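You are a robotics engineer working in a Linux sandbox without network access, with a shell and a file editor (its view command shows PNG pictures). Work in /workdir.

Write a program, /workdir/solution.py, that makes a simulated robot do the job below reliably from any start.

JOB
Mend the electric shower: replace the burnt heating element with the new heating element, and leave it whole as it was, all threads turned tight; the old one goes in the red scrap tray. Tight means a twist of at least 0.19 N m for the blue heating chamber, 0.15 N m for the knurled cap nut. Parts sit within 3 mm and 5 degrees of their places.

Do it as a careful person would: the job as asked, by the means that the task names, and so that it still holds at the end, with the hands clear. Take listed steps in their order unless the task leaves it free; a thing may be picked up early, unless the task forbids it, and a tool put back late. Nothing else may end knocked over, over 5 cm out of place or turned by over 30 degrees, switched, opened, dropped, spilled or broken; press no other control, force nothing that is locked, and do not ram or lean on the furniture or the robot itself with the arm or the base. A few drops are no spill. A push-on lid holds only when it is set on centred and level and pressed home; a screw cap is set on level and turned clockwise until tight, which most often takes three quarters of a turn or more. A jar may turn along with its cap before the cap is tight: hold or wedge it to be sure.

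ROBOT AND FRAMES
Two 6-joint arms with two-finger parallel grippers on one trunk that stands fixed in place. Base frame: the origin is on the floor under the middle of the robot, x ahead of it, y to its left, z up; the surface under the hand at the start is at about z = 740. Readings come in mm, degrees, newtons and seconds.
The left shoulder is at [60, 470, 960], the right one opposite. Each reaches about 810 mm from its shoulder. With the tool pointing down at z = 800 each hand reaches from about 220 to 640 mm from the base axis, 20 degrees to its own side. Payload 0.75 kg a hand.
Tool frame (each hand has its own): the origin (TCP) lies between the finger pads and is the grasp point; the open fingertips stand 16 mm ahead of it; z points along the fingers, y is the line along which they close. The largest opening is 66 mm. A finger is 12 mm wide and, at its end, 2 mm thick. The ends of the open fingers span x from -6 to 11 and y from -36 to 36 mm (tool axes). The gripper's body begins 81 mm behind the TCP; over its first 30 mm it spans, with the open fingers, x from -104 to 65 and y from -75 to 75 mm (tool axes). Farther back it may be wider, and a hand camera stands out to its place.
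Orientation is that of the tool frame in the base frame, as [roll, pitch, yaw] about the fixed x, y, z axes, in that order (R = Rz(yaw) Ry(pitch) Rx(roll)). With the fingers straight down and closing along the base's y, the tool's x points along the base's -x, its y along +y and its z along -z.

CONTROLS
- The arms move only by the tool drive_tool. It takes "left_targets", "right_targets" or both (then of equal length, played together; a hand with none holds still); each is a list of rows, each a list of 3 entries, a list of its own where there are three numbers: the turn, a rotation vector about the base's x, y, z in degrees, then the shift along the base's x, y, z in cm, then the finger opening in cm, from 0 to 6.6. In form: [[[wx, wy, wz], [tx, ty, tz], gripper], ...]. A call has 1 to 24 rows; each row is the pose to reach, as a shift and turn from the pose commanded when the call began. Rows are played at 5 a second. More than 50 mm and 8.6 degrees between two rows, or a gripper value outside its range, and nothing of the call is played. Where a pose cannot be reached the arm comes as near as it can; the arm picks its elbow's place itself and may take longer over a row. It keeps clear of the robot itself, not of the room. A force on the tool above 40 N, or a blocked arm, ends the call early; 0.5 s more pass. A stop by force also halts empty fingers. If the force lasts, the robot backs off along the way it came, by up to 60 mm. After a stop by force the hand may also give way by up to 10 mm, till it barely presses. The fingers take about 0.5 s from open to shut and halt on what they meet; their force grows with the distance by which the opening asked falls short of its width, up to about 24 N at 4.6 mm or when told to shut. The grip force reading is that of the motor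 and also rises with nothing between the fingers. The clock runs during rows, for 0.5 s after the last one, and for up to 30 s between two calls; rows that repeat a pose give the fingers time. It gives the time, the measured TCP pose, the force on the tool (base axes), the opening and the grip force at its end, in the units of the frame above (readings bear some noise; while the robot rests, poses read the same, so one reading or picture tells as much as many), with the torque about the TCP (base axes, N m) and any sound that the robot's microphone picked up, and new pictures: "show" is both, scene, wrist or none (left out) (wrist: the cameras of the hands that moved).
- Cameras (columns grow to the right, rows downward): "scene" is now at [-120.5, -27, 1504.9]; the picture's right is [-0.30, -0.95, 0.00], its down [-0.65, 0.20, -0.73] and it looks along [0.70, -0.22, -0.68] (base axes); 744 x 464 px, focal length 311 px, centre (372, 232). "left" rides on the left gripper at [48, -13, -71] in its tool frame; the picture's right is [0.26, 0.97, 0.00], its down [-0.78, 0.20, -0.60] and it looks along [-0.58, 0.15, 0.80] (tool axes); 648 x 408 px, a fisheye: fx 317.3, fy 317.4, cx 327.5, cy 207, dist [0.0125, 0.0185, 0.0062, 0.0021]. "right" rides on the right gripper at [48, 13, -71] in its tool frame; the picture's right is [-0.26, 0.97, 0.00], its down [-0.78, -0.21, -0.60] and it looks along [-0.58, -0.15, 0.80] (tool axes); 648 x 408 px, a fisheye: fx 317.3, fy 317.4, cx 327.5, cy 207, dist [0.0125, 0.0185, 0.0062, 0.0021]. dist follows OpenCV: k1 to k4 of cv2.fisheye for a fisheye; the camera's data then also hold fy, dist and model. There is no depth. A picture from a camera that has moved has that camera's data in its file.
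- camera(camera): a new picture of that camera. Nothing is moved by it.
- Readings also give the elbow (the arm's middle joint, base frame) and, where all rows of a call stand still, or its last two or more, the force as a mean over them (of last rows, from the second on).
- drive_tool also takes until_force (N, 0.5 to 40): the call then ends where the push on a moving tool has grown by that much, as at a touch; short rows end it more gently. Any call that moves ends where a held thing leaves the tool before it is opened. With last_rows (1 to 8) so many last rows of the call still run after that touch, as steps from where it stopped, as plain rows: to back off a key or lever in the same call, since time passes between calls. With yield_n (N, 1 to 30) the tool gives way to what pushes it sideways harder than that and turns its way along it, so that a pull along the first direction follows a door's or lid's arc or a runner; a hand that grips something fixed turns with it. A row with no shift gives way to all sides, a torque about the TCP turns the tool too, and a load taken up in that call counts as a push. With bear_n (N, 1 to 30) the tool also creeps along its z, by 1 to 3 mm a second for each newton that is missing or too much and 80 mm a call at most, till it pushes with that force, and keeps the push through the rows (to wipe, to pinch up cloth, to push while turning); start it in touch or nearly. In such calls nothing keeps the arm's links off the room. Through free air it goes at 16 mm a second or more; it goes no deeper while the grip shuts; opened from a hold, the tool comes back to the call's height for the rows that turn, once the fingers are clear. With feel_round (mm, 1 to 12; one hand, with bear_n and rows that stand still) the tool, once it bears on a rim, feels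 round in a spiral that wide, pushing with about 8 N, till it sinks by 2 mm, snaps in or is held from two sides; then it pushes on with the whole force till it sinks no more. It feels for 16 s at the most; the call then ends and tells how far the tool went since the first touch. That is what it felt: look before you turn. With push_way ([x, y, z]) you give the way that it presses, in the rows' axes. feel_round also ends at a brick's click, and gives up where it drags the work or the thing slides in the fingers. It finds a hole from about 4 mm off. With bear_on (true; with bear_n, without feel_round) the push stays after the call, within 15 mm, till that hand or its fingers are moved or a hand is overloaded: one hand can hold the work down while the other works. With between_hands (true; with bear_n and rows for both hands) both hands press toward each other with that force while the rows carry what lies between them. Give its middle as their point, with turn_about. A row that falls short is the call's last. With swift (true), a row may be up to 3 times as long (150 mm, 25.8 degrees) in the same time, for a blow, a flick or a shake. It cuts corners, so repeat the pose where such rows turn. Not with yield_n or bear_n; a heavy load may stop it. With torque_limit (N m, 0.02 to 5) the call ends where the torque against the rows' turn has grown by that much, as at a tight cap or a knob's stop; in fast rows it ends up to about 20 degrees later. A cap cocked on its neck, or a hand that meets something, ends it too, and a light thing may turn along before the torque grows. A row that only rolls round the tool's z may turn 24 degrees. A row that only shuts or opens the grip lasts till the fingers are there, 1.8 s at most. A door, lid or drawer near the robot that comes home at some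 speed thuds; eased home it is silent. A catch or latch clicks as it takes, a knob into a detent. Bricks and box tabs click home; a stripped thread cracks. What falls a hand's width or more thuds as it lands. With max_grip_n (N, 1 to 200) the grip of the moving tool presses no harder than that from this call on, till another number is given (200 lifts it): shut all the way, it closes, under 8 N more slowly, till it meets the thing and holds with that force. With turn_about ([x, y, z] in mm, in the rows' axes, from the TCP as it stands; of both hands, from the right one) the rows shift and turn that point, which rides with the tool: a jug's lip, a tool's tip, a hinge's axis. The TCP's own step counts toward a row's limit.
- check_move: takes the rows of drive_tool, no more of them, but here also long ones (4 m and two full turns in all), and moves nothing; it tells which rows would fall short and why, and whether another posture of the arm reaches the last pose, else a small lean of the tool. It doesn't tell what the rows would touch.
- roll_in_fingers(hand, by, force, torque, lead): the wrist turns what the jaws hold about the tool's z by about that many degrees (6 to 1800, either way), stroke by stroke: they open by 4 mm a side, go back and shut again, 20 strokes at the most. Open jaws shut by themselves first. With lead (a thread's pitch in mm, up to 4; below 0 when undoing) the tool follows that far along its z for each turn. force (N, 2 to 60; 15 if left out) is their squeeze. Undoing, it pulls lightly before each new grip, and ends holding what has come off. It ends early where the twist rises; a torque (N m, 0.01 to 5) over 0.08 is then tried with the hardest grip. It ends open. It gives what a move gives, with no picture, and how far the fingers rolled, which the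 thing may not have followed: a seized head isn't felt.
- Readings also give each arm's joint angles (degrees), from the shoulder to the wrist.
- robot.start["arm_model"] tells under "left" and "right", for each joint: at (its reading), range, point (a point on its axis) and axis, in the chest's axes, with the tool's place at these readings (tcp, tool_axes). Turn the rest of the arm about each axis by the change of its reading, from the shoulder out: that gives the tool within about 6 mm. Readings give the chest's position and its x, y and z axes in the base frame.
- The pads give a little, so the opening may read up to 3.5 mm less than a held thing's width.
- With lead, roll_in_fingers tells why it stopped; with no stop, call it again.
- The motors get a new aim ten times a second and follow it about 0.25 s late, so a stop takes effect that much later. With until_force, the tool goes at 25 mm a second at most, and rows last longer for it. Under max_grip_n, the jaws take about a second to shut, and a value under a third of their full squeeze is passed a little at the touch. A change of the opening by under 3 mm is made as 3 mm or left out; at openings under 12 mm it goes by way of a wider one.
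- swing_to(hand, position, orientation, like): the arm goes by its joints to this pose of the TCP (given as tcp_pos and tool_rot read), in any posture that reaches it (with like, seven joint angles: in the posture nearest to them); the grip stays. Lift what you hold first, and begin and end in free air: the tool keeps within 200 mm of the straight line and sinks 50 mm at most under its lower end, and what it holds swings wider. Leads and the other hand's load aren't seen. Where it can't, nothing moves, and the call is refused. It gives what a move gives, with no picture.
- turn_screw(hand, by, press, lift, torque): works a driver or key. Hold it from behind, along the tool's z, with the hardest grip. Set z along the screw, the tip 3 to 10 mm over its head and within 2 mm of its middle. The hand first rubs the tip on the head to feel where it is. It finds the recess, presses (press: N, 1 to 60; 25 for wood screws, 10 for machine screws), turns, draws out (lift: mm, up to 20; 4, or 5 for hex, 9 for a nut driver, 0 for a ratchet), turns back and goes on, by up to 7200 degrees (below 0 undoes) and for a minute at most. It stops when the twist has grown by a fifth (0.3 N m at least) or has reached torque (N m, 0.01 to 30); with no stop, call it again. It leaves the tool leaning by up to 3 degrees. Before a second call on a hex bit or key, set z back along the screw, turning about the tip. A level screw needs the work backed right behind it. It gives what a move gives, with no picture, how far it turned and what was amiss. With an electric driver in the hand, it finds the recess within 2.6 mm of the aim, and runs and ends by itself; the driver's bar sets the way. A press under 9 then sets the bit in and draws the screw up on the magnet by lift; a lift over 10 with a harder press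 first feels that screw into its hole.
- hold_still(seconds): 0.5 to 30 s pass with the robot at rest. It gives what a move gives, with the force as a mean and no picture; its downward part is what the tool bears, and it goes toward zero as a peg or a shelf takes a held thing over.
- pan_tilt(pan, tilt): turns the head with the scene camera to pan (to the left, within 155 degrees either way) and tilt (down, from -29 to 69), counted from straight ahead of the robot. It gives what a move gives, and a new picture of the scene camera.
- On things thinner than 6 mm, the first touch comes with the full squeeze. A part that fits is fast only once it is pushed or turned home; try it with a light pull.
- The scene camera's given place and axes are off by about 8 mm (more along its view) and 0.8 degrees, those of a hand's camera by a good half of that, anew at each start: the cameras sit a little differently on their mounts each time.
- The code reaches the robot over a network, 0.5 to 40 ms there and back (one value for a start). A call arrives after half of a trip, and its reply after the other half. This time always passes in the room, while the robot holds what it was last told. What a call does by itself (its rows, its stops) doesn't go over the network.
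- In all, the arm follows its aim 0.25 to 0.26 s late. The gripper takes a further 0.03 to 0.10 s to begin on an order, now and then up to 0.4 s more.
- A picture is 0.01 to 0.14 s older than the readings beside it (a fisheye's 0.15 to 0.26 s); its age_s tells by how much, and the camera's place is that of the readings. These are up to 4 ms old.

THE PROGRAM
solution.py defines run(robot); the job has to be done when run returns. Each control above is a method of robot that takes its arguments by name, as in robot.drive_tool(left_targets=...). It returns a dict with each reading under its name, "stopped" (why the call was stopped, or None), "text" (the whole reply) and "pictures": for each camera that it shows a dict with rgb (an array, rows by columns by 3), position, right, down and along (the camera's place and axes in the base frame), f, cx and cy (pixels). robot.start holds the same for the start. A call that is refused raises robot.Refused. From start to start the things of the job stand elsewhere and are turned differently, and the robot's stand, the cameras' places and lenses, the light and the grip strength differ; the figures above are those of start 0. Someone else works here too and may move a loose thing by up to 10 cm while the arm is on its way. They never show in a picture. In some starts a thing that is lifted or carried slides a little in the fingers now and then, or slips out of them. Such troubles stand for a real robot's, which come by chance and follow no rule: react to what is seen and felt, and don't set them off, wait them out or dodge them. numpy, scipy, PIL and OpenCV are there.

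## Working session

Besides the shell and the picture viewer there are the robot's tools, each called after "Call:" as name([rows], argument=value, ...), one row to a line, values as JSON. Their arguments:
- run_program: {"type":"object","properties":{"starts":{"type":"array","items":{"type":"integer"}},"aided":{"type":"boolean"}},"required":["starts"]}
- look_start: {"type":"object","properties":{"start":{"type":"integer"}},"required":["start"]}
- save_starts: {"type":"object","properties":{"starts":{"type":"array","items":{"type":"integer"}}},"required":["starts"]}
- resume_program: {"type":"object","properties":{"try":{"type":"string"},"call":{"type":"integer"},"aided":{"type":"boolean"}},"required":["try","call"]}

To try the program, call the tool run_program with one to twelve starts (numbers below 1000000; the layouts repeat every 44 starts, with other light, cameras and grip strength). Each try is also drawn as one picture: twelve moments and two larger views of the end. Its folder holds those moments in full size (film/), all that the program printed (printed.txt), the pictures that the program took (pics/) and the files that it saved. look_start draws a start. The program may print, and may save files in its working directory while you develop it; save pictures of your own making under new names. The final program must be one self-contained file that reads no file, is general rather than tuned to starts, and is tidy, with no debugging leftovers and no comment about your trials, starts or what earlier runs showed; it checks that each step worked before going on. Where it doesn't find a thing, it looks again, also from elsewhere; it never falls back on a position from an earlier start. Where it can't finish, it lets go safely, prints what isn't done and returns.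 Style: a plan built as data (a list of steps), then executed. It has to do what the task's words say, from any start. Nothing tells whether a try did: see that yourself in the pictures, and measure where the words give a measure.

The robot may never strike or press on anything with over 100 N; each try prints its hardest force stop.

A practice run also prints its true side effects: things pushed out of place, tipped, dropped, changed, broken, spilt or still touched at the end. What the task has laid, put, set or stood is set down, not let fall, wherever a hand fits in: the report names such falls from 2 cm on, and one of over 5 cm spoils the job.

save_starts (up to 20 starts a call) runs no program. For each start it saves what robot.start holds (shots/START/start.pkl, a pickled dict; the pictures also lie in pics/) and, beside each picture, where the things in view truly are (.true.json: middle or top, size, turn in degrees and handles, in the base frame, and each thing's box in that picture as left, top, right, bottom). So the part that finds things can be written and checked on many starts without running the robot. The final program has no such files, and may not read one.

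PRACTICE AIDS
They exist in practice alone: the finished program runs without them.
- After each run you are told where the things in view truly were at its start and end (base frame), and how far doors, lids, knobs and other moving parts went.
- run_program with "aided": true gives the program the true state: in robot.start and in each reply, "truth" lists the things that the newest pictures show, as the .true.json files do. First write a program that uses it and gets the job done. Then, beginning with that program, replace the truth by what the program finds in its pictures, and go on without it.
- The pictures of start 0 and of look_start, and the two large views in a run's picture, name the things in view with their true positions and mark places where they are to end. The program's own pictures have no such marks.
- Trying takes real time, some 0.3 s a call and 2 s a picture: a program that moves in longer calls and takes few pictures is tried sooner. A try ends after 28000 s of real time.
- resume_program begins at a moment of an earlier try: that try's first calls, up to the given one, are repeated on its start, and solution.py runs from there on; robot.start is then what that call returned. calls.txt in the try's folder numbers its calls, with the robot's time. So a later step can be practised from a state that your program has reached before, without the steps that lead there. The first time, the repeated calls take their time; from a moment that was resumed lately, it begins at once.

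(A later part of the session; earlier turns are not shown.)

```bash
cd /workdir && sed -n 705,1130p solution.py
```

```text
# ---------------------------------------------------------------- the bench, as the head camera shows it

CELL = 2.0
CORNER = np.array([120.0, -600.0])
CELLS = CORNER + CELL * np.moveaxis(np.mgrid[:380, :720], 0, -1)
PLATFORM = ((182.0, 800.0, 0.0, 848.0),)
PLATFORM_TOP = ((180.0, 800.0, 830.0, 840.0),)
RED = np.array([1.0, -1.7, 0.7], np.float32)


def on_cells(height):
    return np.dstack([CELLS, np.full(CELLS.shape[:2], height)])


def plan_view(view, height):
    """A picture's tones laid out on a level, and where it shows that level at all."""
    pixels = view.pixels(on_cells(height))
    return sample(view.tones, pixels), view.shows(pixels)


def cell_of(points):
    index = np.round((np.asarray(points)[..., :2] - CORNER) / CELL).astype(int)
    return tuple(np.moveaxis(np.clip(index, 0, np.array(CELLS.shape[:2]) - 1), -1, 0))


def depth_of(mask):
    """How far each cell lies inside a mask."""
    return CELL * np.minimum(cv2.distanceTransform(mask.astype(np.uint8), cv2.DIST_L2, 5), 999)


def mean_over(image, inner, outer, shift=(0, 0)):
    """Mean of a plan view over a ring round each cell."""
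    half = int(outer / CELL) + 1
    radii = CELL * np.hypot(*np.mgrid[-half:half + 1, -half:half + 1])
    ring = ((radii >= inner) & (radii <= outer)).astype(np.float32)
    means = cv2.filter2D(image.astype(np.float32), -1, ring / ring.sum())
    return np.roll(means, np.round(-np.array(shift) / CELL).astype(int), (0, 1))


def peaks_of(score, least, apart):
    """Places of the local maxima of a plan view, the highest first."""
    tops = (score == ndimage.maximum_filter(score, int(apart / CELL))) & (score > least)
    places = CELLS[tops][np.argsort(-score[tops])]
    return places[[(norm(places[:i] - place, axis=1) > apart / 2).all() for i, place in enumerate(places)]]


def find_shower(view):
    """Pose of the shower's board: a light plate over a dark base, on a square board."""
    light, shown = plan_view(view, HOLES_HIGH - 3)
    light, low = light.mean(2), plan_view(view, BENCH + 22)[0].mean(2)
    plate = mean_over(light, 25, 52)
    spread = np.sqrt(np.maximum(mean_over(light ** 2, 25, 52) - plate ** 2, 0))
    base = np.mean([mean_over(low, 0, 3, 53 * level(angle)[:2]) for angle in range(150, 211, 15)], axis=0)
    within_reach = (norm(CELLS - shoulder("left")[:2], axis=2) < 660) & (CELLS[..., 0] > 220) & (depth_of(shown) > 70)
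    score = (plate - 0.5 * base - 2 * spread - 0.5 * mean_over(light, 66, 78)) * within_reach
    shape = BASE + ((60.0, 0, 81.0, 99.0),)
    fits = [fit_outline([view], shape, search_outline(view, shape, [frame(rot_z(yaw), np.r_[place, BENCH])
                                                                  for yaw in range(0, 90, 6)], 12, 2.5)[0],
                        [4, 4, 0, 0, 0, 4], (2.5, 2, 1.5)) for place in peaks_of(score, 0.1, 80)[:3]]
    quality, pose = max(fits, key=lambda fit: fit[0], default=(0, None))
    return pose if quality > 0.5 else None


def is_red(tones):
    return (tones @ RED > 0.17) & (tones[..., 0] - tones[..., 1] > 0.24)


def find_tray(view):
    """Pose of the red tray, or None. Black (the robot) counts neither for it nor against it."""
    tones, shown = plan_view(view, BENCH + 14)
    known = shown & (tones.mean(2) > 4.25)
    red = is_red(tones) & shown
    votes = np.where(red, 1.0, -1.0 * known).astype(np.float32)
    offsets = CELL * np.moveaxis(np.mgrid[-45:46, -45:46], 0, -1)
    best = (-1.0, None)
    for yaw in range(0, 180, 5):
        outside = (np.abs(offsets @ rot_z(yaw)[:2, :2]) - TRAY[0][:2]).max(-1)
        inside, round_ = (outside < 0).astype(np.float32), ((outside > 3) & (outside < 12)).astype(np.float32)
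        score = (cv2.filter2D(votes, -1, inside) - cv2.filter2D(red.astype(np.float32), -1, round_)) / inside.sum()
        if score.max() > best[0]:
            best = (score.max(), frame(rot_z(yaw), np.r_[CELLS.reshape(-1, 2)[score.argmax()], BENCH]))
    if best[0] < 0.3:
        return None
    guesses = [best[1] @ frame(rot_z(yaw)) for yaw in (0, -3, 3, -6, 6)]
    return (search_outline(view, TRAY_RIM, guesses, 16, 2) + guesses)[0]


def sight_tray(view, pose):
    """Pose of the tray as a hand's camera shows its rim, or None."""
    for reach, yaws in ((30, (0, -4, 4)), (105, range(-24, 25, 4))):
        for guess in search_outline(view, TRAY_RIM, [pose @ frame(rot_z(yaw)) for yaw in yaws], reach, 2.5)[:2]:
            quality, seen = fit_outline([view], TRAY_RIM, guess, [4, 4, 1, 0.3, 0.3, 4])
            floor = view.pixels(carry(seen, rims([(35, 20, 14, 14)])))
            if quality > 0.6 and is_red(sample(view.tones, floor)).mean() > 0.3:
                return frame(rot_z(heading(seen[:, 0])), np.r_[seen[:2, 3], BENCH])
    return None


class Thing:
    def __init__(self, name, shape, pose=None, hollow=None):
        self.name, self.shape, self.pose, self.hollow = name, shape, pose, hollow

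    def distance(self, points, slim=True):
        """How far points are from it; its hollow counts as room only for the points of something slim."""
        local = (points - self.pose[:3, 3]) @ self.pose[:3, :3]
        outside = distance_to(self.shape, local)
        if self.hollow is None:
            return outside
        return np.where(slim, np.maximum(outside, -distance_to(self.hollow, local)), outside)

    def shadow(self, view):
        """The cells of the bench that it hides from a camera."""
        mask, eye = np.zeros(CELLS.shape[:2], np.uint8), view.pose[:3, 3]
        for layer in self.shape:
            rays = carry(self.pose, rims([layer], 24)) - eye
            corners = (eye + rays * (BENCH - eye[2]) / rays[:, 2:])[:, :2]
            cv2.fillConvexPoly(mask, cv2.convexHull(np.round((corners - CORNER) / CELL).astype(np.int32)[:, ::-1]), 1)
        return mask > 0


class Bench:
    """Known things with their shapes, and a map of what is bare bench and what may stand on the rest."""

    def __init__(self, things):
        self.things = things + [Thing("platform", PLATFORM, np.eye(4))]
        self.first_view = self.view = self.tones = None
        self.bare = self.odd = self.hidden = self.shaded = self.ground = None
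        self.heights = self.ramp = np.zeros(CELLS.shape[:2])

    def standing(self, but=()):
        return [thing for thing in self.things if thing.pose is not None and thing not in but]

    def read(self, view):
        """Sort the cells into bare, hidden by known things, and odd; odd ones get a cautious height."""
        self.view, self.first_view = view, self.first_view or view
        tones, shown = plan_view(view, BENCH)
        things = np.any([thing.shadow(view) for thing in self.standing()[:-1]], axis=0)
        away, self.shaded = depth_of(~things), Thing("platform", PLATFORM_TOP, np.eye(4)).shadow(view)
        self.hidden = (away < 7) | self.shaded
        near = (away > 10) & (away < 40) & shown & ~self.hidden
        near &= tones @ RED > np.percentile(tones[near] @ RED, 30)
        self.tones = tones = tones - np.median(tones[near], axis=0)
        light = tones.mean(2)
        edge = norm(np.hypot(*np.gradient(tones, axis=(0, 1))), axis=2) > 0.075
        plain = ((np.abs(tones @ RED) < 0.045) & (np.abs(tones[..., 1] - tones[..., 2]) < 0.07)
                 & (light > -0.7) & (light < 0.35) & ~edge & shown & ~self.hidden)
        labels, count = ndimage.label(~plain & ~self.hidden)
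        area, edges = (np.bincount(labels.ravel(), weights) * CELL ** 2 for weights in (None, edge.ravel()))
        plain |= ((area < 5000) & (edges < 300))[labels] & (labels > 0)
        labels, count = ndimage.label(depth_of(plain) > 3)
        touching = np.bincount(labels[near], minlength=count + 1) > 30
        self.bare = depth_of(~(touching[labels] & (labels > 0))) < 5
        self.odd = ~self.bare & ~self.hidden
        self.ground = self.bare | (self.hidden & ~self.shaded & (depth_of(~self.odd) > 12))
        self.heights = self.heights_of(depth_of(depth_of(self.odd) <= 3) < 5, self.bare | things, view.pose[:3, 3])
        self.ramp = 45 + 2 * depth_of(~self.bare)

    def heights_of(self, solid, bench, eye):
        """A thing on the bench is no taller than the patch that it hides from the camera allows."""
        def seen_at(height):
            return cell_of(eye[:2] + (CELLS - eye[:2]) * (eye[2] - BENCH) / (eye[2] - BENCH - height))

        rising = solid & np.any([bench[seen_at(-depth)] for depth in np.geomspace(10, 1000, 20)], axis=0)
        heights = 15.0 * rising
        for height in range(10, 261, 10):
            rising = rising & solid[seen_at(height)]
            heights += 10 * rising
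        least = solid * np.minimum(15 + 1.5 * depth_of(~self.bare), 55)
        return np.max([heights, least, ndimage.maximum_filter(heights, 13) - 80], axis=0)

    def room(self, points, but=(), slim=True):
        """Distance from each point to the nearest thing.

        A tall odd thing may lean back, so over a steep ramp from its foot there is just enough room."""
        cells, over = cell_of(points), points[:, 2] - BENCH
        odd = np.maximum(0.7 * (over - self.heights[cells]), np.minimum(0.7 * (over - self.ramp[cells]), 4))
        return np.min([np.where(self.heights[cells] > 0, odd, 99)]
                      + [thing.distance(points, slim) for thing in self.standing(but)], 0)

    def collides(self, part, pose):
        """Whether a part at this pose would lie in a known thing."""
        edges, middle = carry(pose, part.bulk), part.middle(pose)
        return any(thing.distance(edges).min() < -5 or thing.distance(middle) < 0 for thing in self.standing([part]))

    def explain(self, place, radius):
        """An odd patch has turned out to be a known thing."""
        self.read(self.view)
        self.heights[norm(CELLS - place[:2], axis=2) < radius] = 0

    def shun(self, place):
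        """A place that looked bare has turned out to be no bench."""
        self.ground[norm(CELLS - place[:2], axis=2) < 50] = False

    def spots(self, radius, near, but):
        """Costs and places of the free spots for a thing of this radius; roomy ones near a place are cheap.

        A wide thing may reach into the strip that the robot's platform hides."""
        footing, clear = (depth_of(np.pad(mask, 1))[1:-1, 1:-1] for mask in (self.ground, self.ground | self.shaded))
        places = on_cells(BENCH)[::6, ::6][footing[::6, ::6] > min(radius, 36) + 8]
        room = np.min([clear[cell_of(places)]] + [self.room(places + height * UP, but) for height in (5, 50)], axis=0)
        spare = np.minimum(room, footing[cell_of(places)]) - radius
        costs = norm(places - near, axis=1) / 15 + 0.7 * np.maximum(0, 40 - spare)
        return costs[room > radius + 8], places[room > radius + 8]

    def patches(self, part, near, only_new):
        """(Cost, place) pairs where odd patches suggest a part, the likeliest first; on request only new ones."""
        odd, radius, eye = self.odd, max(part.radius, part.length / 2), self.view.pose[:3, 3]
        if only_new:
            change = self.view.tones - self.first_view.tones
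            change = sample(change - np.median(change, (0, 1)), self.view.pixels(on_cells(BENCH)))
            odd = odd & (norm(change, axis=2) > 0.15)
        amount = mean_over(odd, 0, radius)
        places = peaks_of(amount - mean_over(odd, radius + 4, radius + 12), 0.12, 2 * radius)
        cells = cell_of(places)
        off_tone = mean_over(self.tones * odd[..., None], 0, radius)[cells] / amount[cells][:, None] - part.tone
        costs = (norm(off_tone, axis=1) + 4 * np.abs(off_tone @ RED) + norm(places - near[:2], axis=1) / 500
                 + 3 * mean_over(self.odd, radius + 6, radius + 20)[cells] + 1 - amount[cells])
        places = places + (eye[:2] - places) * part.half_high / (eye[2] - BENCH)
        return [(costs[i], np.r_[places[i], BENCH]) for i in np.argsort(costs)]

    def blind_spots(self, near):
        """Places that known things hide from the head camera, the nearest to a place first."""
        places = on_cells(BENCH)[::25, ::25][(self.hidden & (depth_of(~self.bare) < 70))[::25, ::25]]
        return sorted(places[self.room(places + 20 * UP) > 3], key=lambda place: norm(place - near))


# ---------------------------------------------------------------- the parts and the ways to grip them

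# The tool's pose in the part's frame, and the part's in the tool's once the fingers have shut and swung it into line.
# A low grip is taken with the finger ends on the bench.
Grip = namedtuple("Grip", "cost tool hold opening width low")
Sighting = namedtuple("Sighting", "quality pose guess", defaults=(0.0, None, None))
STANDING, LYING, UPSIDE_DOWN = np.eye(3), rot_y(90), rot_y(180)
LIKELY, SURE, CERTAIN = 0.42, 0.56, 0.62  # shares of an outline that lie on edges
SNUG, LOOSE = (2, 2, 3, 2, 2, 4), (3, 3, 7, 10, 10, 10)  # how far a guessed pose may be off


class Part(Thing):
    """A part of the shower. Heights count from its foot, but `seat` is that foot's height over the bench.

    Coming down, it meets its counterpart `meets` over the seat. The fingers take it at the height `waist`,
    where it is `width` wide, with the TCP `back` behind that. `tone` is its colour against the bench's."""

    rests = (STANDING,)
    yaws, spins, rolls = (0,), range(0, 360, 15), (0,)
    tilts, lifts = (25, 45, 65, 90), (0, -11, 11)
    leans, off_centre = (0, 15, 30, 45), 0.0
    pitch = turns = 0

    def __init__(self, name, shape, tone):
        super().__init__(name, shape)
        self.tone, self.length = np.array(tone), shape[-1][3]
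        self.radius = max(np.hypot(a, b) for a, b, _, _ in shape)
        self.half_high = min(self.radius, self.length / 2)
        self.bulk = np.vstack([rims(shape), rims(shape, 6) * [0.5, 0.5, 1]])
        self.grip, self.opening = self.waist + self.back, min(self.width + 20, OPEN)
        self.yaw, self.fitted, self.hold, self.last_seen = 0.0, False, None, None

    @property
    def lying(self):
        return abs(self.pose[2, 2]) < 0.5

    def middle(self, pose=None):
        return carry(self.pose if pose is None else pose, [0, 0, self.length / 2])

    def lose(self, pose=None):
        self.last_seen, self.pose, self.fitted = self.middle(pose), None, False

    def centred(self, axes, middle):
        return frame(axes, middle - axes[:, 2] * self.length / 2)

    def swung(self, yaw):
        """Its pose, turned about the vertical through its middle."""
        return self.centred(rot_z(yaw) @ self.pose[:3, :3], self.middle())

    def rested(self, axes, place):
        """Its pose with these axes when it rests on a level, its middle over a place on that level."""
        pose = self.centred(axes, place)
        return raised(pose, place[2] - carry(pose, rims(self.shape, 24))[:, 2].min())

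    def attitude(self, standing, hold):
        """Of the ways to stand, or to lie, the one in which the hand that holds it points down best."""
        def awkward(axes):
            tool = axes @ hold[:3, :3].T
            return tool[2, 2] + abs(tool[2, 1])

        lying = [axes @ rot_z(spin) for axes in self.rests if abs(axes[2, 2]) < 0.5 for spin in self.spins]
        return STANDING if standing or not lying else min(lying, key=awkward)

    # ---- seeing it

    def rest_poses(self, place):
        return [self.rested(rot_z(yaw) @ axes, place) for axes in self.rests
                for yaw in (self.yaws if abs(axes[2, 2]) > 0.9 else range(0, 360, 12))]

    def tumbled_poses(self, middle):
        attitudes = [rot_z(yaw) @ axes for axes in self.rests if abs(axes[2, 2]) > 0.9 for yaw in self.yaws]
        attitudes += [rot_z(yaw) @ rot_y(tilt) @ rot_z(roll)
                      for tilt in self.tilts for yaw in range(0, 360, 20) for roll in self.rolls]
        return [self.centred(axes, middle + lift * UP) for axes in attitudes for lift in self.lifts]

    def edges(self, pose):
        return self.shape

    def plausible(self, view, pose):
        return True

    def sight(self, views, guesses, reach, play, least=LIKELY):
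        """The sighting near one of the guesses that some views bear out best; it has no pose if none will do."""
        fits = []
        for tilt in sorted({round(guess[2, 2], 1) for guess in guesses}):
            alike = [guess for guess in guesses if round(guess[2, 2], 1) == tilt]
            edges = self.edges(alike[0])
            for view in views:
                near = search_outline(view, edges, alike, reach, 1.5 if reach < 40 else 2.5) if reach else alike
                fits += [fit_outline(views, edges, guess, play) + (guess,) for guess in near[:4]]
        fits = sorted((fit for fit in fits if self.plausible(views[0], fit[1])), key=lambda fit: -fit[0])
        return Sighting(*fits[0]) if fits and fits[0][0] > least else Sighting()

    def sight_at_rest(self, view, guesses, reach, tilt, least=LIKELY):
        """The pose of a part that rests: its attitude is that of a guess, turned about the vertical."""
        _, pose, guess = self.sight([view], guesses, reach, [3, 3, 1 + 2 * tilt, tilt, tilt, 8], least)
        if pose is None:
            return None
        return self.centred(rot_z(turn_of(pose[:3, :3] @ guess[:3, :3].T)[2]) @ guess[:3, :3], self.middle(pose))

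    # ---- gripping it

    def grips(self, leans=(0,)):
        """Grips across its waist from all sides, the tool leaning so far from its axis."""
        tools = [(0.35 * lean + 3 * self.off_centre * abs(level(yaw)[0]),
                  aim([0, 0, self.waist], yaw, lean) @ frame(place=(-2.5 if lean else -self.off_centre, 0, -self.back)))
                 for lean in leans for yaw in range(0, 360, 15)]
        return [Grip(cost, tool, inv(tool), self.opening, self.width, False) for cost, tool in tools]

    def raising_grips(self):
        """The grips by which it can be stood up."""
        return self.grips(self.leans)

    def flat_grips(self):
        """The grips by which it can be laid down."""
        return self.grips((70, 90, 110, 135)) if len(self.rests) > 1 else []


class Nut(Part):
    seat, meets, waist, back, width = 118, 10, 10, 9.5, 34
    pitch, turns, tight = 1.5, 6, 0.28
    rests, tilts = (STANDING, LYING, UPSIDE_DOWN), (20, 40)

    def edges(self, pose):
        return NUT_RIM if pose[2, 2] > 0.8 else NUT_BAND

    def plausible(self, view, pose):
        """Brass shows in its middle only when it is upside down."""
        if abs(pose[2, 2]) < 0.8:
            return True
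        top = self.length * (pose[2, 2] > 0)
        rings = (view.pixels(carry(pose, rims([(radius, 0, top, top)]))) for radius in (2.5, 11))
        hole, face = (np.median(sample(view.tones, ring) @ [1, 0, -1]) for ring in rings)
        return (hole > face + 0.2) == (pose[2, 2] < 0)


class Plate(Part):
    seat, meets, waist, back, width = 81, 27, 32, 10, 42
    tilts, lifts, leans = (20, 40, 55), (0, 22), (0, 10, 20)
    holes = frame(place=(0, 0, 24.0))

    def lose(self, pose=None):
        """Its last known turn will choose among the turns that look alike."""
        self.yaws = (heading((self.pose if pose is None else pose)[:, 0]),)
        super().lose(pose)

    def sight(self, views, guesses, reach, play, least=LIKELY):
        """The plate is known by its holes, which repeat every 60 degrees."""
        for view in views:
            dots = dark_dots(view.rgb)
            for guess in guesses:
                holes = find_plate(view, dots, guess @ self.holes, reach + 10)
                if holes is not None:
                    yaw = heading(holes[:3, :3].T @ guess[:3, 0])
                    pose = holes @ frame(rot_z(yaw - wrap(yaw, 60))) @ inv(self.holes)
                    return Sighting(1.0, pose, guess)
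        return Sighting()

    def sight_at_rest(self, view, guesses, reach, tilt, least=LIKELY):
        """Its holes show a tilt well enough to keep it."""
        pose = self.sight([view], guesses, reach, None).pose
        return frame(rot_z(heading(pose[:, 0])), pose[:3, 3]) if pose is not None and slope(pose) < 3 else pose


class Chamber(Part):
    seat, meets, waist, back, width = 48, 9, 40, 8, 54
    pitch, turns, tight = 3, 2, 0.32
    rests = (STANDING, LYING)

    def plausible(self, view, pose):
        """It is blue."""
        inside = view.pixels(carry(pose, rims([(10, 0, 15, 40)])))
        return np.median(sample(view.tones, inside) @ [-1, 0, 1]) > 0.15


class Element(Part):
    seat, meets, waist, back, width = 48, 9, 40.5, 2.5, 17
    rests = (rot_y(88.7) @ rot_z(90), STANDING, rot_y(96.4))
    yaws, spins, rolls = range(0, 180, 12), (0, 180), (0, 90)
    off_centre = 2.0

    def low_grip(self, cost, at, opening, width, lean, side=0, roll=0, swing=0):
        """Grip of the lying part at a point of its axis, the tool leaning toward its foot unless swung round.

        The finger ends go down to what it lies on; if it is perched up in the shower, just past its axis."""
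        point, tools = carry(self.pose, [0, 0, at]), []
        perched = point[2] > BENCH + 50
        ends = point[2] - 4.5 if perched else carry(self.pose, self.bulk)[:, 2].min()
        for yaw in heading(-self.pose[:, 2]) + np.array([swing, swing - wrap(swing, 90)]):
            axes = turn(side * level(yaw)) @ aim(point, yaw, lean, roll)[:3, :3]
            tool = frame(axes, point - 2.5 * axes[:, 0])
            sunk = ends - carry(tool, hand_points(opening)[:8, :3])[:, 2].min()
            tools.append(inv(self.pose) @ shifted(tool, axes[:, 2] * sunk / axes[2, 2]))
        cost += 0.8 * abs(side) + 1.5 * abs(wrap(swing, 90))
        return Grip(cost, tools[0], inv(tools[1]), opening, width, low=not perched)

    def raising_grips(self):
        """When it lies: at the knob and half way round, so that the other half stands it up."""
        if not self.lying:
            return self.grips(self.leans)
```

```bash
cd /workdir && sed -n 1130,1560p solution.py
```

```text
            return self.grips(self.leans)
        return [self.low_grip(0.4 * (45 - lean), self.waist, 38.0, 17, lean) for lean in (45, 41)]

    def flat_grips(self):
        """Across the coil or, as a last resort, end to end."""
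        leans = [(lean, roll) for lean in (0, -15, 15, -30, 30, -40, 40) for roll in (0, 180) if self.lying]
        across = [self.low_grip(0.3 * abs(lean) + (36 - opening) / 2, 27 + 0.14 * abs(lean), opening, 16,
                                lean, side, roll, swing)
                  for lean, roll in leans for side in (0, -12, 12, -24, 24)
                  for opening, swing in ((36.0, 0), (26.0, 0), (32.0, -15), (32.0, 15))]
        return across + [self.low_grip(0.3 * abs(lean) + 55, 23, OPEN, 45, lean, 0, roll, 90) for lean, roll in leans]


# ---------------------------------------------------------------- finding, taking and setting down

# A way to move a part: by which arm and grips, to stand or lie, in the tray or not, and what a goal costs later on.
Route = namedtuple("Route", "cost arm grips standing to_tray later", defaults=(False, None))
HOVER = 30.0
FLATTEST = -0.45  # upward part of the tool's z


def cheapest(options):
    return min(options, key=lambda option: option[0])


class Hands:
    """Both arms at the bench, with what is known of the things on it."""

    def __init__(self, robot, parts):
        self.robot, self.parts = robot, parts
        self.left, self.right = self.arms = Arm(robot, "left"), Arm(robot, "right")
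        self.base, self.socket = Thing("shower", BASE, hollow=HOLLOW), Thing("socket", SOCKET)
        self.tray = Thing("tray", TRAY, hollow=TRAY_HOLLOW)
        self.bench = Bench([self.base, self.socket, self.tray] + parts)
        self.scene_shift, self.failed_grips = np.zeros(3), []

    def seat_of(self, part):
        return frame(rot_z(part.yaw), self.base.pose[:3, 3] + part.seat * UP)

    def over_shower(self, part, pose):
        return norm((part.middle(pose) - self.base.pose[:3, 3])[:2]) < BASE[-1][0] + part.radius

    def above_shower(self):
        """The height that clears the shower and all that is fitted to it."""
        return BENCH + 10 + max([BASE[-1][3]] + [part.seat + part.length for part in self.parts if part.fitted])

    # ---- planning

    def room(self, arm, joints, opening, but=()):
        """Least spare room round the hand, and least height of the hand over the bench (finger ends aside)."""
        points, needs = arm.body(joints, opening)
        return (self.bench.room(points, but, slim=needs < 4) - needs).min(), (points[24:, 2] - needs[24:]).min() - BENCH

    def rate(self, arm, tool, opening, but=(), back=HOVER * UP):
        """Cost of going to a pose by way of a hover; infinite if either cannot be had."""
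        postures = [arm.solve(pose) if pose[2, 2] < FLATTEST else None for pose in (tool, shifted(tool, back))]
        if any(joints is None or strain(joints) == np.inf for joints in postures):
            return np.inf
        room, height = self.room(arm, postures[0], opening, but)
        if min(room + 2, height) >= 0:
            room = min(room, self.room(arm, postures[1], opening, but)[0])
        if min(room + 2, height) < 0:
            return np.inf
        return strain(postures[0]) + 0.25 * max(0, 12 - room) ** 2 + 12 * max(0, 4 - room) + max(0, 10 - height)

    def rate_grip(self, arm, part, pose, grip):
        tool = pose @ grip.tool
        failures = sum((np.abs(tool - failed) < [0.15, 0.15, 0.15, 12]).all() for failed in self.failed_grips)
        cost = self.rate(arm, tool, grip.opening, [part], -HOVER * tool[:3, 2])
        if cost < np.inf and not part.fitted and self.over_shower(part, pose):
            cost = max(cost, self.rate(arm, tool, grip.width, [part], 0 * UP))
        return cost + grip.cost + 40 * abs(tool[2, 1]) + 40 * failures

    def cheapest_grip(self, arm, part, grips):
        """Tells for a goal what taking the part up from there would cost."""
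        return lambda pose: min((self.rate_grip(arm, part, pose, grip) for grip in grips), default=np.inf)

    def spots_on_bench(self, part, radius):
        """Free (cost, place) pairs, the cheapest first; the less room a spot leaves for the wide parts, the dearer."""
        near = self.base.pose[:3, 3]
        costs, places = self.bench.spots(radius, near, [part])
        ways, last, last_radius = np.ones((len(places), 1), np.float32), np.zeros((1, 3)), 0.0
        for other in self.parts:
            if other.fitted and other.radius > 25 and other is not part:
                theirs = self.bench.spots(other.radius, near, [part])[1]
                theirs = theirs[norm((theirs - self.left.shoulder)[:, :2], axis=1) < 585]
                ways = ways @ (cdist(last, theirs) > last_radius + other.radius + 15)
                ways *= cdist(places, theirs) > radius + other.radius + 15
                last, last_radius = theirs, other.radius
        costs += 150 / np.sqrt(1 + ways.sum(1))
        return [(costs[i] - costs.min(), places[i]) for i in np.argsort(costs)]

    def spots_for(self, route, part):
        if not route.to_tray:
            return self.spots_on_bench(part, part.radius if route.standing else max(part.radius, part.length / 2) + 5)
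        places = [(0.25 * abs(x) + 0.6 * abs(y), (x, y, TRAY_FLOOR))
                  for x in (0, -15, 15, -30, 30) for y in (0, -13, 13) if route.standing or abs(x) + 2 * abs(y) < 20]
        return [(cost, carry(self.tray.pose, place)) for cost, place in sorted(places)]

    def best_goal(self, route, part, hold, opening):
        """The cheapest (cost, pose) goal of a route for a part that is held so; the cost is infinite without one."""
        arm, axes, best = route.arm, part.attitude(route.standing, hold), (np.inf, None)
        poses = [part.rested(rot_z(yaw) @ axes, np.zeros(3)) for yaw in range(0, 360, 20)]
        for (cost, spot), pose in product(self.spots_for(route, part), poses):
            pose = shifted(pose, spot)
            tool = pose @ inv(hold)
            if cost + 10 > best[0] or tool[2, 2] > FLATTEST:
                break
            cost += self.rate(arm, tool, opening, [part])
            if cost < best[0] and arm.load:
                cost += abs(arm.solve(tool)[5] - arm.joints[5]) / 25
            if cost < best[0] and route.later:
                cost += route.later(pose)
            best = cheapest([best, (cost, pose)])
        return best

    def choose(self, part, routes):
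        """The cheapest route and grip by which a part gets from where it is to a goal, or (None, None)."""
        best = (np.inf, None, None)
        for route in routes:
            tried = set()
            for cost, grip in sorted(((route.cost + self.rate_grip(route.arm, part, part.pose, grip), grip)
                                      for grip in route.grips), key=lambda option: option[0]):
                if cost + 8 >= best[0]:
                    break
                slant = tuple(np.round(grip.hold[:3, :3].T @ part.attitude(route.standing, grip.hold)[2], 1))
                if slant not in tried:
                    tried.add(slant)
                    cost += self.best_goal(route, part, grip.hold, grip.opening)[0]
                    best = cheapest([best, (cost, route, grip)])
        return best[1:]

    def clearance(self, arm, joints):
        """Least room round the hand and its load, the bench included."""
        pose, room = arm.pose_at(joints), self.room(arm, joints, arm.width // 6 * 6 + 6)[0]
        points = carry(pose, hand_points(OPEN)[:8, :3])
        if arm.load:
            points = np.vstack([points, carry(pose @ arm.load.hold, arm.load.bulk)])
            room = min(room, self.bench.room(points[8:]).min())
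        return min(room, points[:, 2].min() - BENCH)

    def way_to(self, arm, end):
        """Joint angles that lead up as far as needed, across (if need be near the shoulder), and down to a posture.

        Near an end beside something tall, the room that this end has is enough."""
        ends = [(joints, arm.pose_at(joints)[:3, 3]) for joints in (arm.joints, end)]
        rooms = [(place[:2], self.clearance(arm, arm.upward(joints, place[2] + 100)[-1]) - 2) for joints, place in ends]

        def clear(joints):
            place = arm.pose_at(joints)[:2, 3]
            return self.clearance(arm, joints) > min(margin, *(room + 0.2 * norm(place - at) for at, room in rooms))

        for margin, tucked in product((17, 8, 2), (False, True)):
            for height in np.arange(min(1090, *(place[2] for _, place in ends)), 1100, 20):
                up, down = arm.upward(arm.joints, height), arm.upward(end, height)[::-1]
                stations = [up[-1]] + [arm.tucked(joints) for joints in (up[-1], down[0]) if tucked] + [down[0]]
                legs = [(start, stop, arm.across(start, stop)) for start, stop in zip(stations, stations[1:])]
                if all(clear(joints) for start, stop, leg in legs
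                       for joints in np.linspace(start, stop, 2 * len(leg) + 1)):
                    return up[1:] + [joints for _, _, leg in legs for joints in leg] + down[1:]
        raise Trouble(f"the {arm.hand} arm has no clear way")

    # ---- moving

    def check(self, arm):
        """Raise Trouble if the last move was stopped or the hand has lost its load."""
        stopped, part = arm.stopped, arm.load
        if stopped:
            arm.relax()
        if part and arm.width < 6:
            arm.load = None
            part.lose(arm.pose @ part.hold)
            raise Trouble(f"the {part.name} slipped from the fingers")
        if stopped:
            raise Trouble(f"the {arm.hand} arm was {stopped}")

    def move(self, arm, goal, **options):
        arm.move(arm.within_reach(goal), **options)
        self.check(arm)

    def travel(self, arm, goal):
        end = arm.solve(goal)
        if end is None:
            raise Trouble(f"the {arm.hand} arm cannot reach {goal[:3, 3].round()}")
        arm.follow(self.way_to(arm, end))
        self.check(arm)
        for limit in (4, 8, 8):
            if norm(gap(arm.pose, goal)[:3]) > limit:
                self.move(arm, goal)
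        if norm(gap(arm.pose, goal)[:3]) > 25:
            raise Trouble(f"the {arm.hand} arm is held up on its way")

    def park(self, arm):
        pose = arm.facing(arm.shoulder + [260, 0, 120])
        if norm(gap(arm.pose, pose)[:3]) > 20:
            self.travel(arm, pose)

    def reach_out(self, arm, goal):
        self.park(self.right if arm is self.left else self.left)
        self.travel(arm, arm.within_reach(goal))

    # ---- looking

    def scene(self, reply):
        view = View(reply["pictures"]["scene"])
        view.pose = shifted(view.given, self.scene_shift)
        return view

    def survey(self):
        """With both arms out of the way, find the tray anew and map the bench."""
        for arm in self.arms:
            self.park(arm)
        view = self.scene(self.robot.camera(camera="scene"))
        self.tray.pose = find_tray(view)
        self.bench.read(view)

    def view_of(self, part, place, arms, unlike=None):
        """Picture of a place from a hand with a clear line of sight, not from the side of an earlier one; or None."""
        options = [(np.inf, None, None)]
        for arm, away, lean, roll in product(arms, (95, 135), (0, 15, 30, 45), range(-135, 136, 45)):
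            tool = arm.facing(place, roll, lean) @ frame(place=(25, 0, -away))
            eye, cost = (tool @ arm.mount)[:3, 3], self.rate(arm, tool, OPEN, back=0 * UP)
            if cost < np.inf and (unlike is None or unit(eye - place) @ unit(unlike.pose[:3, 3] - place) < 0.88):
                cost += 3 * max(0, 20 - self.bench.room(np.linspace(place, eye, 12)[4:], [part]).min())
                cost += 0.3 * (lean + away) + 15 * (arm is self.right) + norm(gap(arm.pose, tool)[3:]) / 30
                options.append((cost, arm, tool))
        _, arm, tool = cheapest(options)
        if arm is None:
            return None
        self.reach_out(arm, tool)
        arm.grip(OPEN)
        return arm.look()

    def second_view(self, part, place, view):
        """A view together with one from another side, if that can be had."""
        other = self.view_of(part, place, [view.arm], view)
        return [view] if other is None else [view, other]

    def look_for(self, part, place, reach, least):
        """Look closely at a place on a level. If the part is there, note its pose and give the picture."""
        middle, guesses = place + (part.half_high + 5) * UP, part.rest_poses(place)
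        view = self.view_of(part, middle, self.arms)
        if view is None:
            return None
        sure = view.arm.calibrated
        pose = part.sight_at_rest(view, guesses, reach + 18 * (not sure), 1 if sure else 3, least)
        if pose is None:
            views = self.second_view(part, middle, view)
            pose = part.sight(views, guesses + part.tumbled_poses(middle), 40, LOOSE, least).pose
        if pose is None or self.bench.collides(part, pose):
            return None
        part.pose = pose
        return view

    def look_on_shower(self, part):
        """Look for a part on its seat or tumbled into the shower, and note its pose; tells whether it is there."""
        seat = self.seat_of(part)
        view = self.view_of(part, part.middle(seat), self.arms)
        if view is None:
            return False
        views = self.second_view(part, part.middle(seat), view)
        part.pose = max(part.sight(views, [seat, raised(seat, part.meets)], 0, SNUG, SURE),
                        part.sight(views, part.tumbled_poses(part.middle(seat)), 50, LOOSE, SURE),
                        key=lambda seen: seen.quality).pose
        if part.pose is not None and part.pitch and slope(part.pose) < 18:
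            off = part.pose[:3, 3] - seat[:3, 3]
            if norm(off[:2]) < 4 and off[2] < part.meets + 3:
                part.pose, part.fitted = raised(seat, max(0, off[2])), True
        return part.pose is not None

    def search(self, part):
        """Look at odd patches, on the shower, and where the bench is hidden; yields the outcome of each look."""
        seat, lost = self.seat_of(part), part.last_seen is not None
        near = part.last_seen if lost else seat[:3, 3]

        def at_patches(count, only_new, least=0.0, most=2.6):
            self.survey()
            patches = [patch for patch in self.bench.patches(part, near, only_new) if least <= patch[0] < most]
            for cost, place in patches[:count]:
                yield self.look_for(part, place, 18, SURE if cost < 1.6 else CERTAIN)

        yield from at_patches(1, lost)
        yield from at_patches(3, lost)
        if lost and all(other.seat < part.seat for other in self.parts if other.fitted):
            yield self.look_on_shower(part)
        if lost and not self.over_shower(part, frame(place=near)):
            yield self.look_for(part, np.r_[near[:2], BENCH], 36, SURE)
        yield from at_patches(2, lost, 2.6, 3.6)
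        for place in self.bench.blind_spots(near)[:12]:
            yield self.look_for(part, place, 36, CERTAIN)
        yield from at_patches(3, False)

    def find(self, part):
        if not any(self.search(part)):
            raise Trouble(f"the {part.name} is nowhere to be seen")
        self.bench.explain(part.middle(), max(part.radius, part.length / 2) + 16)

    def measure_hold(self, arm):
        """See how the part lies in the fingers now; tells whether it could be seen. A slide has to show clearly."""
        part, view, play = arm.load, arm.look(), [2, 2, 2, 3, 3, 4]
        self.check(arm)
        seen = part.sight([view], [arm.pose @ part.hold], 0, play)
        if seen.quality < SURE:
            pads = np.array([2.5, 0, 7])
            guesses = [raised(arm.pose @ frame(rot_y(angle), pads - rot_y(angle) @ pads) @ part.hold, -drop)
                       for drop in (0, -3, 3, 6, 9, 12) for angle in range(-24, 25, 6)]
            slid = part.sight([view], guesses, 6, play, max(SURE, seen.quality + 0.2))
            seen = slid if slid.quality else seen
        if seen.quality:
            part.hold = inv(arm.pose) @ seen.pose
        return seen.quality > 0

    def place_tray(self, view):
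        """Note where a hand's picture shows the tray; tells whether it did."""
        pose = sight_tray(view, self.tray.pose)
        if pose is not None:
            self.tray.pose = pose
        return pose is not None

    # ---- taking and setting down

    def shut_on(self, arm, part, width):
        if abs(arm.grip(0) - width) > 5:
            part.lose()
            raise Trouble(f"the fingers missed the {part.name}")

    def come_down(self, arm, goal, *tolerances):
        """Bring the open fingers down round a part; a touch is fine only at the very end."""
        arm.move(goal, step=5, until_force=12)
        if arm.stopped and norm(gap(arm.pose, goal)[:3]) < 4:
            arm.relax()
        else:
            self.check(arm)
            arm.settle(goal, *tolerances)

    def take_hold(self, arm, part):
        """The gripped part goes with the hand from now on."""
        part.hold, part.pose, part.fitted, arm.load = inv(arm.pose) @ part.pose, None, False, part

    def pick_up(self, arm, part, grip):
        """Bring the open fingers round a part, looking at it again on the way; shut them and lift."""
        def tool(back=0.0):
            return arm.within_reach(part.pose @ grip.tool @ frame(place=(0, 0, -back)))

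        planned = part.middle()
        self.reach_out(arm, tool(HOVER))
        pose = part.sight_at_rest(arm.look(), [part.swung(yaw) for yaw in (0, -8, 8)[:len(part.yaws)]], 21, 1)
        if pose is not None:
            part.pose = pose
        elif not part.fitted:
            part.lose()
            raise Trouble(f"the {part.name} is not where it was")
        if norm(part.middle() - planned) > 4:
            joints = arm.solve(raised(part.pose @ grip.tool, -8))
            if joints is None or self.room(arm, arm.solve(tool()), grip.opening, [part])[0] < -2.5:
                raise Trouble(f"the {part.name} needs another grip")
            self.move(arm, tool(HOVER), step=12)
        arm.grip(grip.opening)
        self.failed_grips.append(tool())  # until it has worked
        if grip.low:
            self.move(arm, raised(tool(), 10), step=12)
            arm.settle(raised(tool(), 10), 1.5, 3, 2)
            if not arm.lower(tool(), 1, 14) or arm.pose[2, 3] > tool()[2, 3] + 4.5:
                part.lose()
                raise Trouble(f"the fingers did not get down beside the {part.name}")
            part.pose = raised(part.pose, arm.pose[2, 3] - tool()[2, 3])
            arm.settle(raised(tool(), 2), 1.5, 1.3)
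        else:
            self.come_down(arm, tool())
        self.shut_on(arm, part, grip.width)
        squeezed = arm.pose[:3, 1] * (arm.pose[:3, 1] @ (arm.pose - tool())[:3, 3])
        part.pose = shifted(part.pose @ grip.tool @ grip.hold, squeezed)
        self.take_hold(arm, part)
        self.lift(arm)
        self.failed_grips.pop()

    def lift(self, arm):
        """Lift the load straight up; out of the shower, till it is clear of it."""
        start, pose = arm.pose, arm.pose @ arm.load.hold
        rise = self.above_shower() - carry(pose, arm.load.bulk)[:, 2].min()
        self.move(arm, raised(start, 16), step=4)
        if rise > 18 and self.over_shower(arm.load, pose):
            self.move(arm, raised(start, rise), step=10)

    def let_go(self, arm, part, opening, pose):
        arm.relax()
        arm.grip(opening)
        arm.load, part.pose = None, pose

    def carry_over(self, route, opening):
        """Carry the load over the best goal of a route, or else over any free spot; gives that goal."""
        arm, part = route.arm, route.arm.load
        standing = (arm.pose @ part.hold)[2, 2] > 0.7
        for way in (route, Route(0, arm, (), standing), Route(0, arm, (), not standing)):
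            goal = self.best_goal(way, part, part.hold, opening)[1]
            if goal is not None:
                self.reach_out(arm, raised(goal @ inv(part.hold), HOVER))
                return goal
        raise Trouble(f"there is no room for the {part.name}")

    def set_down(self, route, opening):
        """Carry the load to a goal, lower it till it rests, and let go. One that hung askew has to be found anew."""
        arm, part = route.arm, route.arm.load
        goal, tray = self.carry_over(route, opening), self.tray.pose
        seen = not route.to_tray or self.place_tray(arm.look())
        if route.to_tray and norm(gap(tray, self.tray.pose)[:2]) > 3:
            goal = self.carry_over(route, opening)
        planned = goal @ inv(part.hold)
        seen &= self.measure_hold(arm)
        tool = goal @ inv(part.hold)
        sure = seen and norm(gap(planned, tool)[3:]) < 20 and self.rate(arm, tool, opening, [part], 12 * UP) < np.inf
        if sure:
            self.move(arm, raised(tool, 12), step=12)
        else:
            tool = planned
        landed = arm.lower(tool, 1 if sure else HOVER - 4, 16)
        if not landed or arm.width < 6:
            self.check(arm)
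            self.bench.shun(goal[:3, 3])
            raise Trouble(f"the {part.name} did not come to rest")
        off = arm.pose[:3, 3] - tool[:3, 3]
        self.let_go(arm, part, opening, shifted(goal, off * [1, 1, 0]))
        if not sure or off[2] > 10:
            part.lose()
        self.move(arm, raised(tool, max(0, off[2]) + HOVER + 5), step=12)

    def transfer(self, part, routes):
        """Move a part by the best of some routes; tells whether there was one."""
        route, grip = self.choose(part, routes)
        if route is not None:
            self.pick_up(route.arm, part, grip)
```

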